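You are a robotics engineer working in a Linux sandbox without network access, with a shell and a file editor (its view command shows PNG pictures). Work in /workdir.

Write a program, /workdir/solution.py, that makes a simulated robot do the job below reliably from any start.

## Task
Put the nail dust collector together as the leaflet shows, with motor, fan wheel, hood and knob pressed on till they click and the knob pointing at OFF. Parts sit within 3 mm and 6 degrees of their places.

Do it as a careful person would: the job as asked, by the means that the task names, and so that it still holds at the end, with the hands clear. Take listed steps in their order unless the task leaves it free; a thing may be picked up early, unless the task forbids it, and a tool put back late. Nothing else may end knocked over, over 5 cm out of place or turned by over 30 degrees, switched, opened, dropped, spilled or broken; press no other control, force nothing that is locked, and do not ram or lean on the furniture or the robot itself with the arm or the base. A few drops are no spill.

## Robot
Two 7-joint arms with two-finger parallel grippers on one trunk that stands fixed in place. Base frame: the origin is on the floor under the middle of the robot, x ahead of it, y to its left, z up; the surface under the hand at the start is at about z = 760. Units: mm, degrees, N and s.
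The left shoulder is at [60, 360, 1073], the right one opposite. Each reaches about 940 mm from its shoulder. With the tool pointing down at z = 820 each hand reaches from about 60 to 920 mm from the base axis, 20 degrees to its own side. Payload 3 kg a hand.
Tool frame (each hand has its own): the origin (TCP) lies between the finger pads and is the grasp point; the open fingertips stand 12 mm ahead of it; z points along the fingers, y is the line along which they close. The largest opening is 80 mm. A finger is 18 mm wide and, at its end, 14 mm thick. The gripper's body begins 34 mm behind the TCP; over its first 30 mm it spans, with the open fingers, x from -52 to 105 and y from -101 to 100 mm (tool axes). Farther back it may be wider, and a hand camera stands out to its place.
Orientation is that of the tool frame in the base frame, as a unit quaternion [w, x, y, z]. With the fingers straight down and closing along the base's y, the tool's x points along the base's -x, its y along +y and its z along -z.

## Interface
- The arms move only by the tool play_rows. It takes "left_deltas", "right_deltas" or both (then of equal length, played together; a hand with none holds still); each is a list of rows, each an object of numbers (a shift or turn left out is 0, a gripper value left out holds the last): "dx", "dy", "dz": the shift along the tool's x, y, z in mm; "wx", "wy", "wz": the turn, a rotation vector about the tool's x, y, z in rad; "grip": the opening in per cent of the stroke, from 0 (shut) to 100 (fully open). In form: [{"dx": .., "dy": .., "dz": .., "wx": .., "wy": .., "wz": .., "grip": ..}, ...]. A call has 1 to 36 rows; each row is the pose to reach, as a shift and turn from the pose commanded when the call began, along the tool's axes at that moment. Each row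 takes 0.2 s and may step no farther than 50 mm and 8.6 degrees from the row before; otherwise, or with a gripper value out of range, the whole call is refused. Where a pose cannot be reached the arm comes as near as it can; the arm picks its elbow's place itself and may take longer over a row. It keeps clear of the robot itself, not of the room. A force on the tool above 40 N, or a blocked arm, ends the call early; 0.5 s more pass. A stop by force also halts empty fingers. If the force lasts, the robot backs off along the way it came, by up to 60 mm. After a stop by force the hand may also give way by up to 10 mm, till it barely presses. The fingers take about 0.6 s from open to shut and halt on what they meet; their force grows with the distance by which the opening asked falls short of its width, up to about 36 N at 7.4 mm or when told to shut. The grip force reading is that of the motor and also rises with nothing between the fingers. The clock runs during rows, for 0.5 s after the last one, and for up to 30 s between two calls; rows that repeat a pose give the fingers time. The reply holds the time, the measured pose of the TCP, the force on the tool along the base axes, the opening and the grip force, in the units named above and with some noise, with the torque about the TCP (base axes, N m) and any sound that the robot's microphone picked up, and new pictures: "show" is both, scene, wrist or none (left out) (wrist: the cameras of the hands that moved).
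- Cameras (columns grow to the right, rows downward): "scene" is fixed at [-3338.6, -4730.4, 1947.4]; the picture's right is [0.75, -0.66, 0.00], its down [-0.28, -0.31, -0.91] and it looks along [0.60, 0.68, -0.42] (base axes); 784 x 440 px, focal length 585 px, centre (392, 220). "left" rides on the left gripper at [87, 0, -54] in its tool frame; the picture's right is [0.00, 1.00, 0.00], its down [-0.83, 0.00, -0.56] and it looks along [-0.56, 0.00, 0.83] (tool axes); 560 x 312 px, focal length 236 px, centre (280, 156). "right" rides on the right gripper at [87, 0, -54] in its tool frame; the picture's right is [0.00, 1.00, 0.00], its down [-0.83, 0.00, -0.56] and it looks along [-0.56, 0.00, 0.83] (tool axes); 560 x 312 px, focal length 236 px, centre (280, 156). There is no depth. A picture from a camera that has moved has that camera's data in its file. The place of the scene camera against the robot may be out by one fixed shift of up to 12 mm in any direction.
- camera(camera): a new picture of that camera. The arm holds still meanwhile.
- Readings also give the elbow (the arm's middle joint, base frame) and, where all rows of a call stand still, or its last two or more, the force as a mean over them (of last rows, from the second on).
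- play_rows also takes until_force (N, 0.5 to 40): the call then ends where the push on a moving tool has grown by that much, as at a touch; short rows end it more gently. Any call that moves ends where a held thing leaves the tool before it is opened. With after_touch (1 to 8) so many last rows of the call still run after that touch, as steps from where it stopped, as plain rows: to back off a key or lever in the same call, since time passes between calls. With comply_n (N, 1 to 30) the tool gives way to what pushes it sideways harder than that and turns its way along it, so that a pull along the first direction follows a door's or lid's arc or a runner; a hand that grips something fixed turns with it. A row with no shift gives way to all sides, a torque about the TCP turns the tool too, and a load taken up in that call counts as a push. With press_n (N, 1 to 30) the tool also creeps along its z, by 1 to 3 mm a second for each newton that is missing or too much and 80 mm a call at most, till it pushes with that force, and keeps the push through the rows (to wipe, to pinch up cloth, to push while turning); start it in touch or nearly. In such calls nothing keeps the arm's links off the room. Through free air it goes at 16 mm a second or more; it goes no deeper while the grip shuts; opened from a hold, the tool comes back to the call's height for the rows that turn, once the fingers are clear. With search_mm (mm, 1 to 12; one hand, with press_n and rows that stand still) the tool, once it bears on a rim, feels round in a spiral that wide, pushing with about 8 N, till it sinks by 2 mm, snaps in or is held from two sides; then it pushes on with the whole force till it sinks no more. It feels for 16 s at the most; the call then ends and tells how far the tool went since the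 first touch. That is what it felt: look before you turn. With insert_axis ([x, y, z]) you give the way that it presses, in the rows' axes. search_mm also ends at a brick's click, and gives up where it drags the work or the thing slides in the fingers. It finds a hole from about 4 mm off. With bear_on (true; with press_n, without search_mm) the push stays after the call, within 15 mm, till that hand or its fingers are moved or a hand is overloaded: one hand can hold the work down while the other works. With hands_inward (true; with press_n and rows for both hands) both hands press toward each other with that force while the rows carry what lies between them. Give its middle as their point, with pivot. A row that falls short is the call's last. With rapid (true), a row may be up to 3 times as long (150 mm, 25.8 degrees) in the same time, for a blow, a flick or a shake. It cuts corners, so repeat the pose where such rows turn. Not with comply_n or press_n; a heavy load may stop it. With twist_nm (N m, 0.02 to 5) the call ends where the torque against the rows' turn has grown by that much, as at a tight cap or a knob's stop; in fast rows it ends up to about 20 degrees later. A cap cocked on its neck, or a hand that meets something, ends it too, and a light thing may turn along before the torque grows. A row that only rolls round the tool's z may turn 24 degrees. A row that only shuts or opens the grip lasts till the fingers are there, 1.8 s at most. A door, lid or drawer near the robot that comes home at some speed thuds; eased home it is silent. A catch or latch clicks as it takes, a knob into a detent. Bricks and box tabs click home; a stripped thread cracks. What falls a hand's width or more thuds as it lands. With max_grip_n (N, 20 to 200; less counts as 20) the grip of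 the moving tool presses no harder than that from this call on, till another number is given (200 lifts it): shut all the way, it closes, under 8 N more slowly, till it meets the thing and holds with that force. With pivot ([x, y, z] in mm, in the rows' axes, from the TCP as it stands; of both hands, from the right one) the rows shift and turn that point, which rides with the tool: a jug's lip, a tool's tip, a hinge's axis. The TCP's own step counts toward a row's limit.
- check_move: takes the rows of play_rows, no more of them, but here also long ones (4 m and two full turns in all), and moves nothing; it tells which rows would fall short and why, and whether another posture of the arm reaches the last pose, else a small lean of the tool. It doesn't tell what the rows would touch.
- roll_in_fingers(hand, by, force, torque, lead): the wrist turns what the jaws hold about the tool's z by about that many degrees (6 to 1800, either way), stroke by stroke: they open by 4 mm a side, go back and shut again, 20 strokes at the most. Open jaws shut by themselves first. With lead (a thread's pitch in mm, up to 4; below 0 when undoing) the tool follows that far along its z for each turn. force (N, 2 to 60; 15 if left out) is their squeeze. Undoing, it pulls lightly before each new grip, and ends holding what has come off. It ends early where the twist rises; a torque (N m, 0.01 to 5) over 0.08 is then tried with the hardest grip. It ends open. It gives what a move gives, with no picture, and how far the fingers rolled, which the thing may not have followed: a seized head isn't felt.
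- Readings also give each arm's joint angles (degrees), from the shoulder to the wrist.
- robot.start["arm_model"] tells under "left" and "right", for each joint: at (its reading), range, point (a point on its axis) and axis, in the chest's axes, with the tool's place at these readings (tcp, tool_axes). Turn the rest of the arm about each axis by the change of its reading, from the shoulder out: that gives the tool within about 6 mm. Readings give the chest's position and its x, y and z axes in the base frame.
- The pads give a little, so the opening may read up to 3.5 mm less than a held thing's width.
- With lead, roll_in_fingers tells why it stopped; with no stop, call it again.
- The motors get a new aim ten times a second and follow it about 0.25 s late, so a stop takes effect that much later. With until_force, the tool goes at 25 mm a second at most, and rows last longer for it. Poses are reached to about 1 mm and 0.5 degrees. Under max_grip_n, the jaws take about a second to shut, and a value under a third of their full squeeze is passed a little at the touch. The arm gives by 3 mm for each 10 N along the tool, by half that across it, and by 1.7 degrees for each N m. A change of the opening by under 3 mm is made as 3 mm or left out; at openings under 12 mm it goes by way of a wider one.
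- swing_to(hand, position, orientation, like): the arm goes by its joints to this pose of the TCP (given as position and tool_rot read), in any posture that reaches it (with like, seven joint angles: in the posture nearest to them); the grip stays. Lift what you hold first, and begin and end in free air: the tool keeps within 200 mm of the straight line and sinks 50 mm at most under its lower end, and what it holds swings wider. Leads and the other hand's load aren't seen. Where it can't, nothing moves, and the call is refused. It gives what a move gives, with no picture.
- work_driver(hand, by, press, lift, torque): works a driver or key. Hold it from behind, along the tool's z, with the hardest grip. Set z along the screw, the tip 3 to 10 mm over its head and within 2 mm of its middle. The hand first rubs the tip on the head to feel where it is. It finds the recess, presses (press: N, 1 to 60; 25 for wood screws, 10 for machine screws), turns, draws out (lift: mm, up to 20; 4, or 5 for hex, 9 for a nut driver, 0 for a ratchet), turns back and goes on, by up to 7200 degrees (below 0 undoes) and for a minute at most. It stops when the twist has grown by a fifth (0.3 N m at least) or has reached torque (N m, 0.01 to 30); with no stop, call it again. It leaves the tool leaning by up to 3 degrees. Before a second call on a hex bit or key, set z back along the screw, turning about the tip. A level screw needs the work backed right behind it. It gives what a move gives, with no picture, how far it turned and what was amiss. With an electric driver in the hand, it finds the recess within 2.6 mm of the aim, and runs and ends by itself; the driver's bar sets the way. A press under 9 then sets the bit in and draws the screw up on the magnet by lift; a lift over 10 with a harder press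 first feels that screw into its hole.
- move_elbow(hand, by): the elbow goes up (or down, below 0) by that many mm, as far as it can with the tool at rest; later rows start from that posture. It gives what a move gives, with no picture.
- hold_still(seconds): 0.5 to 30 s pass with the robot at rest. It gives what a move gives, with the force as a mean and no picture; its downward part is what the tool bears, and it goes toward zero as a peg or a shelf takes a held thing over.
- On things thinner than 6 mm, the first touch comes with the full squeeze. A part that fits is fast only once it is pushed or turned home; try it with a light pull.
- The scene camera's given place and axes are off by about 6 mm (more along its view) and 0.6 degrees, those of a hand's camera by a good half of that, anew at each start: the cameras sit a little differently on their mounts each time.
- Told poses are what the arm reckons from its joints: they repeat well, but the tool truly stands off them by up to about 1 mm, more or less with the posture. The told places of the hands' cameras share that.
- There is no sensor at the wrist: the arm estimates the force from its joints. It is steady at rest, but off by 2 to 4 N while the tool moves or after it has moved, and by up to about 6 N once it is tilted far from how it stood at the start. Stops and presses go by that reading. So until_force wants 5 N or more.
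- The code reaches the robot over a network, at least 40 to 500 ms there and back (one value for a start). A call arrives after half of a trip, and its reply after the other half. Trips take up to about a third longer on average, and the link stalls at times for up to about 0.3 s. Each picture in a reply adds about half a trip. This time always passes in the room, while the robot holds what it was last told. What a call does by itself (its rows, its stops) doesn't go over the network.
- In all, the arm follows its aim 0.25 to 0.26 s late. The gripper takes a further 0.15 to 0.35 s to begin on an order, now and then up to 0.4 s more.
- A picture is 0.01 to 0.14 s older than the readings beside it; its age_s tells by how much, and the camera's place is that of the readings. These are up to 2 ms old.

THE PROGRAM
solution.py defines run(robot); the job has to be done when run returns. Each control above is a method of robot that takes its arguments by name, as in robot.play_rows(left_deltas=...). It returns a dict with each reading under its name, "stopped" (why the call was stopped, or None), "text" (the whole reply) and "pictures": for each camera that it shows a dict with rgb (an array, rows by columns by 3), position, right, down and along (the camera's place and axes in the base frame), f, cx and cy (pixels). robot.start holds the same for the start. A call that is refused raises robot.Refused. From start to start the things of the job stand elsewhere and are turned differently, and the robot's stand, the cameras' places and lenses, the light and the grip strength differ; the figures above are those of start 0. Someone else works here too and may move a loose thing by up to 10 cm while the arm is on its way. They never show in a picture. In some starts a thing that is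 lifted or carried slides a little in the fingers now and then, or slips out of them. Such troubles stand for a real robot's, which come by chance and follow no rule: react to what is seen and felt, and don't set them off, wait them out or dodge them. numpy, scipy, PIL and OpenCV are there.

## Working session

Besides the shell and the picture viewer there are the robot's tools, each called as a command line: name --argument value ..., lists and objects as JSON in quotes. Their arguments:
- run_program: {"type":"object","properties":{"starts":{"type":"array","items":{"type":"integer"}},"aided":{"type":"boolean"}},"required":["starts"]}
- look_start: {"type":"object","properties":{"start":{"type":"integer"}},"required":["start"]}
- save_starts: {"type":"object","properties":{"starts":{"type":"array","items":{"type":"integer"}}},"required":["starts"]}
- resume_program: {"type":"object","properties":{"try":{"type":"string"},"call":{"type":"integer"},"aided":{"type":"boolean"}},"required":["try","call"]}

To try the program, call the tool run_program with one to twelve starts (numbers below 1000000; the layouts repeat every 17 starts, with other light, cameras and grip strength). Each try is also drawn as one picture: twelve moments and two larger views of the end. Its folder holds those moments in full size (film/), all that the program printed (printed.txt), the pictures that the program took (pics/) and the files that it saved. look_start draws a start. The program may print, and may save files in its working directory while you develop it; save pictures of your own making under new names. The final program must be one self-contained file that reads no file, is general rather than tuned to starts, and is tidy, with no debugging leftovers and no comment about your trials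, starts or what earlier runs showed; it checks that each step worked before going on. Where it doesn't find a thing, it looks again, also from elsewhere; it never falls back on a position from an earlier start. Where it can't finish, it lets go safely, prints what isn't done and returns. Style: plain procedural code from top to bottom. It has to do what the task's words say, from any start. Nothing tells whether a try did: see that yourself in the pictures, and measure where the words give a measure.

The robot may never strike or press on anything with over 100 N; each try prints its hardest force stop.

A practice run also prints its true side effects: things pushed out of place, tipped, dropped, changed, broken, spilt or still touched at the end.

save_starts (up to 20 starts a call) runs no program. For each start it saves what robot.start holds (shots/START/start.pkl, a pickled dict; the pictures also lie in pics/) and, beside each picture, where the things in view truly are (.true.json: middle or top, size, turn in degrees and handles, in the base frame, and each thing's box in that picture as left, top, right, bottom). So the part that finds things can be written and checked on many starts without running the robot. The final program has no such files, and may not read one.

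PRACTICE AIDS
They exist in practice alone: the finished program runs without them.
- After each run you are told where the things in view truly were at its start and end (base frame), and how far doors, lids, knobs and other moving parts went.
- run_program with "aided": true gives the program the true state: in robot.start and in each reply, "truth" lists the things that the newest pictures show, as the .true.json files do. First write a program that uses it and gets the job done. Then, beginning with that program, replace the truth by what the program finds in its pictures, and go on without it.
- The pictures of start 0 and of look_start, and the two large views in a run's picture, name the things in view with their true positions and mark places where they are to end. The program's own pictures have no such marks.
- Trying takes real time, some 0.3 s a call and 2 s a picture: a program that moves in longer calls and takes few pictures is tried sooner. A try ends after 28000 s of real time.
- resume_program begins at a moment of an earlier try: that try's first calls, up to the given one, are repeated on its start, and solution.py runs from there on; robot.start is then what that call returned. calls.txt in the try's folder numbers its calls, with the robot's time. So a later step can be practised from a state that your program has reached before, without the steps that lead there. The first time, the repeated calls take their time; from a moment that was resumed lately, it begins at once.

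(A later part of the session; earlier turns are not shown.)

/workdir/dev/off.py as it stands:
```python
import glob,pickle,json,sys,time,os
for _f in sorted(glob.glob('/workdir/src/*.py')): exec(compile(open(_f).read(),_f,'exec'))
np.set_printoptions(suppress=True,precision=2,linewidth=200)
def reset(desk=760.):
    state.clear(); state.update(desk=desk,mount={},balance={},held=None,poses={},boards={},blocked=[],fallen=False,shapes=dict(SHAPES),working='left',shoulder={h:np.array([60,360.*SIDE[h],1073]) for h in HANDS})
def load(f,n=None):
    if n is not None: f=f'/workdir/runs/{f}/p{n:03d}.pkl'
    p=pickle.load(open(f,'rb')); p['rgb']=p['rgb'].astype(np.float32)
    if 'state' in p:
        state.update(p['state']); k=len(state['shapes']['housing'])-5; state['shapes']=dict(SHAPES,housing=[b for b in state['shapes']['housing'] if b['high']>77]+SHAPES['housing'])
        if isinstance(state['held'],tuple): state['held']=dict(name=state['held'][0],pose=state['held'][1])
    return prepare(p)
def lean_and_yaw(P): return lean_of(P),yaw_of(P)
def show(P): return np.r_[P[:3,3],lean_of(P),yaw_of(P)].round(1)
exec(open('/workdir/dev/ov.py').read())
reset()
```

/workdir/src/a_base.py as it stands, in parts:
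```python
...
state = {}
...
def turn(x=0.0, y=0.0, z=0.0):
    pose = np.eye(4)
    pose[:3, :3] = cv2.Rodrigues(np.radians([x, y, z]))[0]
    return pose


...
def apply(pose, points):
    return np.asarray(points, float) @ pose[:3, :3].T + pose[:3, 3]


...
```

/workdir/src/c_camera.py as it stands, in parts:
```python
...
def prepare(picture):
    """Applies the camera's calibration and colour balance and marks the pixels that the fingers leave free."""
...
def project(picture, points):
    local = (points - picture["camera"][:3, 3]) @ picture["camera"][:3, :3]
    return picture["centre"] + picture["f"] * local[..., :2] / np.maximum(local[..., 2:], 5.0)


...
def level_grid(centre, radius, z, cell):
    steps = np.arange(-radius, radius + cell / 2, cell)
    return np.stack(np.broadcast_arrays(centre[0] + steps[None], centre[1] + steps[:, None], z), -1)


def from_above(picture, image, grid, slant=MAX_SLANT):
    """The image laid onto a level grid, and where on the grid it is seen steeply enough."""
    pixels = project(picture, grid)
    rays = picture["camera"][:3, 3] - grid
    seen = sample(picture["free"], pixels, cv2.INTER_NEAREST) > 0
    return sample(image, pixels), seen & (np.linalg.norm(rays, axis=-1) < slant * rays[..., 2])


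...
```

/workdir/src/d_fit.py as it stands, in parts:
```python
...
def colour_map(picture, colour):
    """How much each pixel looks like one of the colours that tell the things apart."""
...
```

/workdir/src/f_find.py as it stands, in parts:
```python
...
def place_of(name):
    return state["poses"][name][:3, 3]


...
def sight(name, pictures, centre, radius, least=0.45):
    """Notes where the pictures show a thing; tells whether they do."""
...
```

View /workdir/out/a.png

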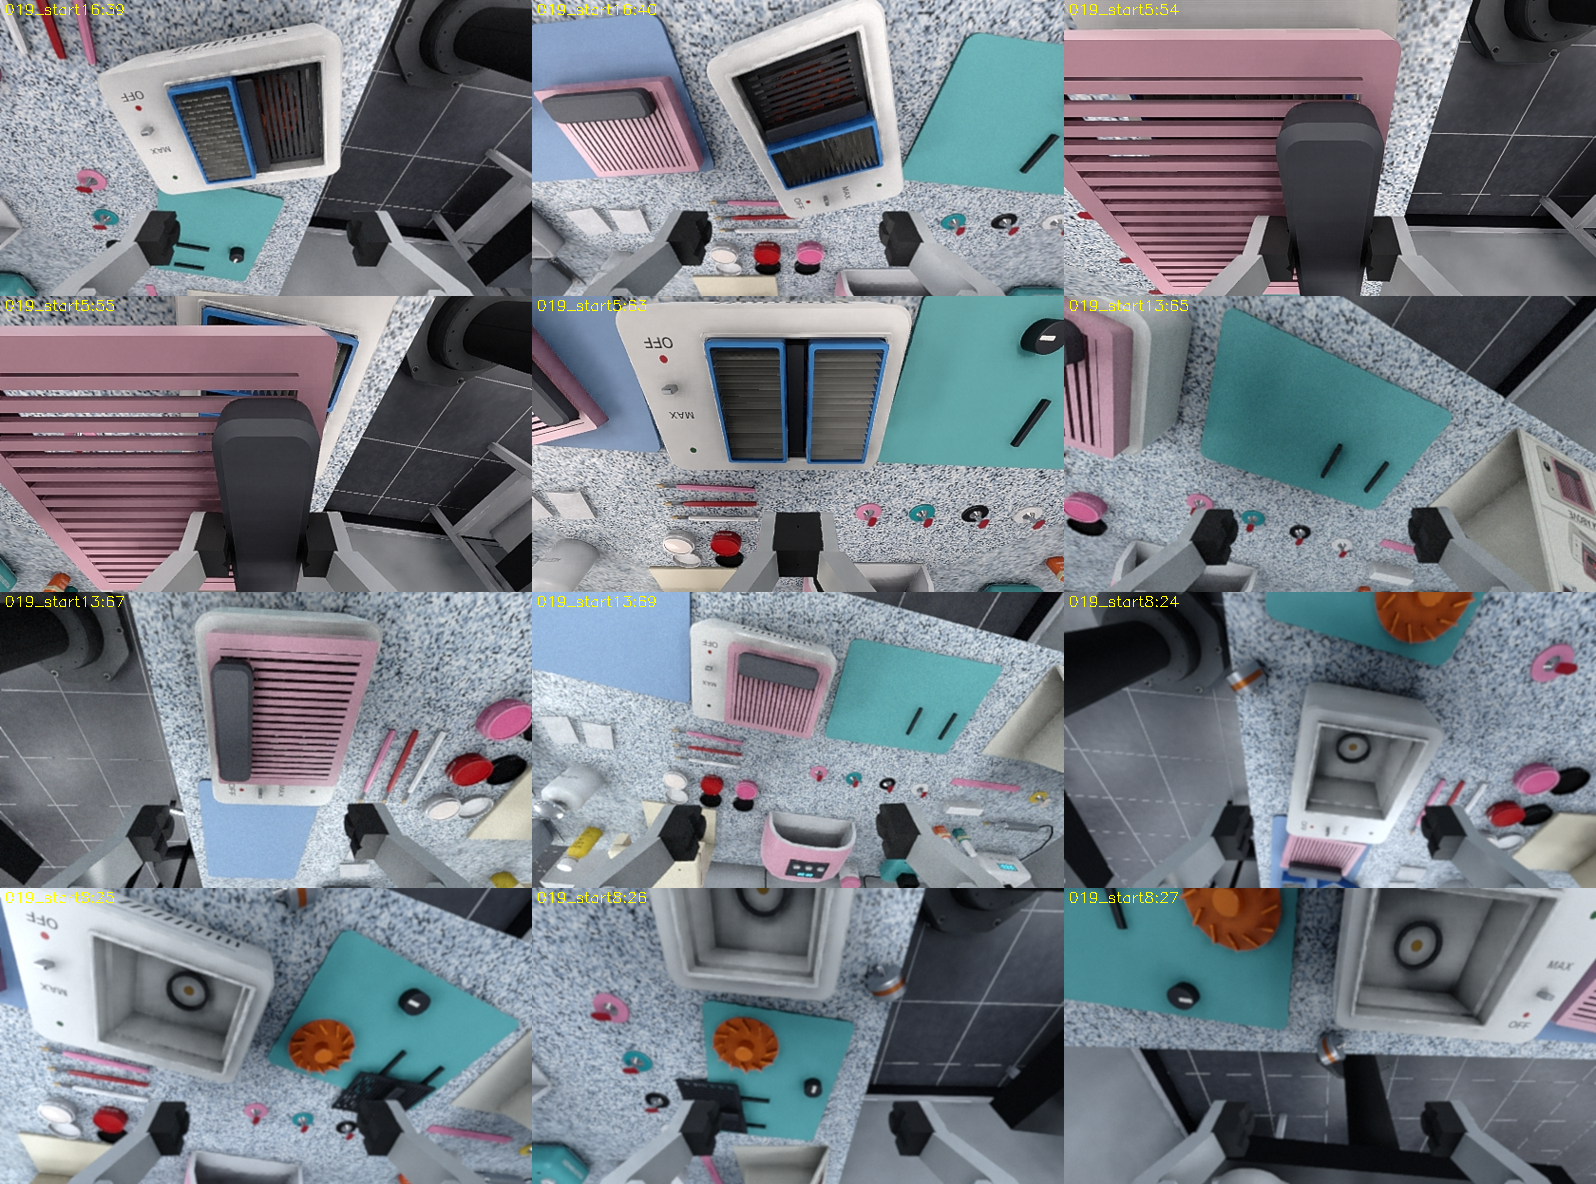

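```bash
cd /workdir; cat > dev/t24.py <<'E'
exec(open('/workdir/dev/t10.py').read().split("if __name")[0])
S=pickle.load(open('shots/0/start.pkl','rb')); print(S['arm_model']['left']['range'])
ims=[]
for run,n in (('019_start8',25),('019_start8',27),('018_start5',28)):
    p=load(run,n); sight('housing',[p],place_of('housing'),200); H=state['poses']['housing']
    c=project(p,apply(H,[0,0,45])); k=4
    M=np.array([[k,0,330-k*c[0]],[0,k,330-k*c[1]]]); im=cv2.warpAffine((255*(p['rgb']/255)**.6).astype(np.uint8),M,(660,660),flags=cv2.INTER_CUBIC)
    for (x,y,z),col in (((61,51,70),(255,0,0)),((55,45,53.6),(0,255,0)),((61,51,5),(0,0,255))):
        for q in project(p,apply(H,[(x,y,z),(-x,y,z),(-x,-y,z),(x,-y,z),(x,0,z),(-x,0,z),(0,y,z),(0,-y,z)])): cv2.circle(im,tuple(np.round(M[:,:2]@q+M[:,2]).astype(int)),3,col,-1)
    for a in range(0,360,45): q=project(p,apply(H@turn(z=a),[22,0,14])); cv2.circle(im,tuple(np.round(M[:,:2]@q+M[:,2]).astype(int)),2,(255,255,0),-1)
    ims.append(cv2.resize(im,(530,530)))
row=[]
for run in ('019_start8','019_start12','019_start16'):
    S=pickle.load(open(f'runs/{run}/p017.pkl','rb'))['state']; P=[load(run,n) for n in range(1,16)]; state.update(S); P=[prepare(p) for p in P]
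    grid=level_grid(place_of('housing'),530,state['desk']+3,2.0); tot=cnt=0; mx=0
    for p in P:
        m,s=from_above(p,colour_map(p,'ground'),grid); tot=tot+m*s; cnt=cnt+s; mx=np.maximum(mx,m*s)
    row.append((np.dstack([mx,tot/(cnt+.01),tot/(cnt+.01)])*255).astype(np.uint8)[:530,:530])
cv2.imwrite('out/a.png',np.vstack([np.hstack(ims),np.hstack(row)])[...,::-1])
E
python3 dev/t24.py
```

```text
[[-164.0, 164.0], [-99.0, 99.0], [-164.0, 164.0], [6.0, 174.0], [-164.0, 164.0], [-33.0, 179.0], [-209.0, 119.0]]
```

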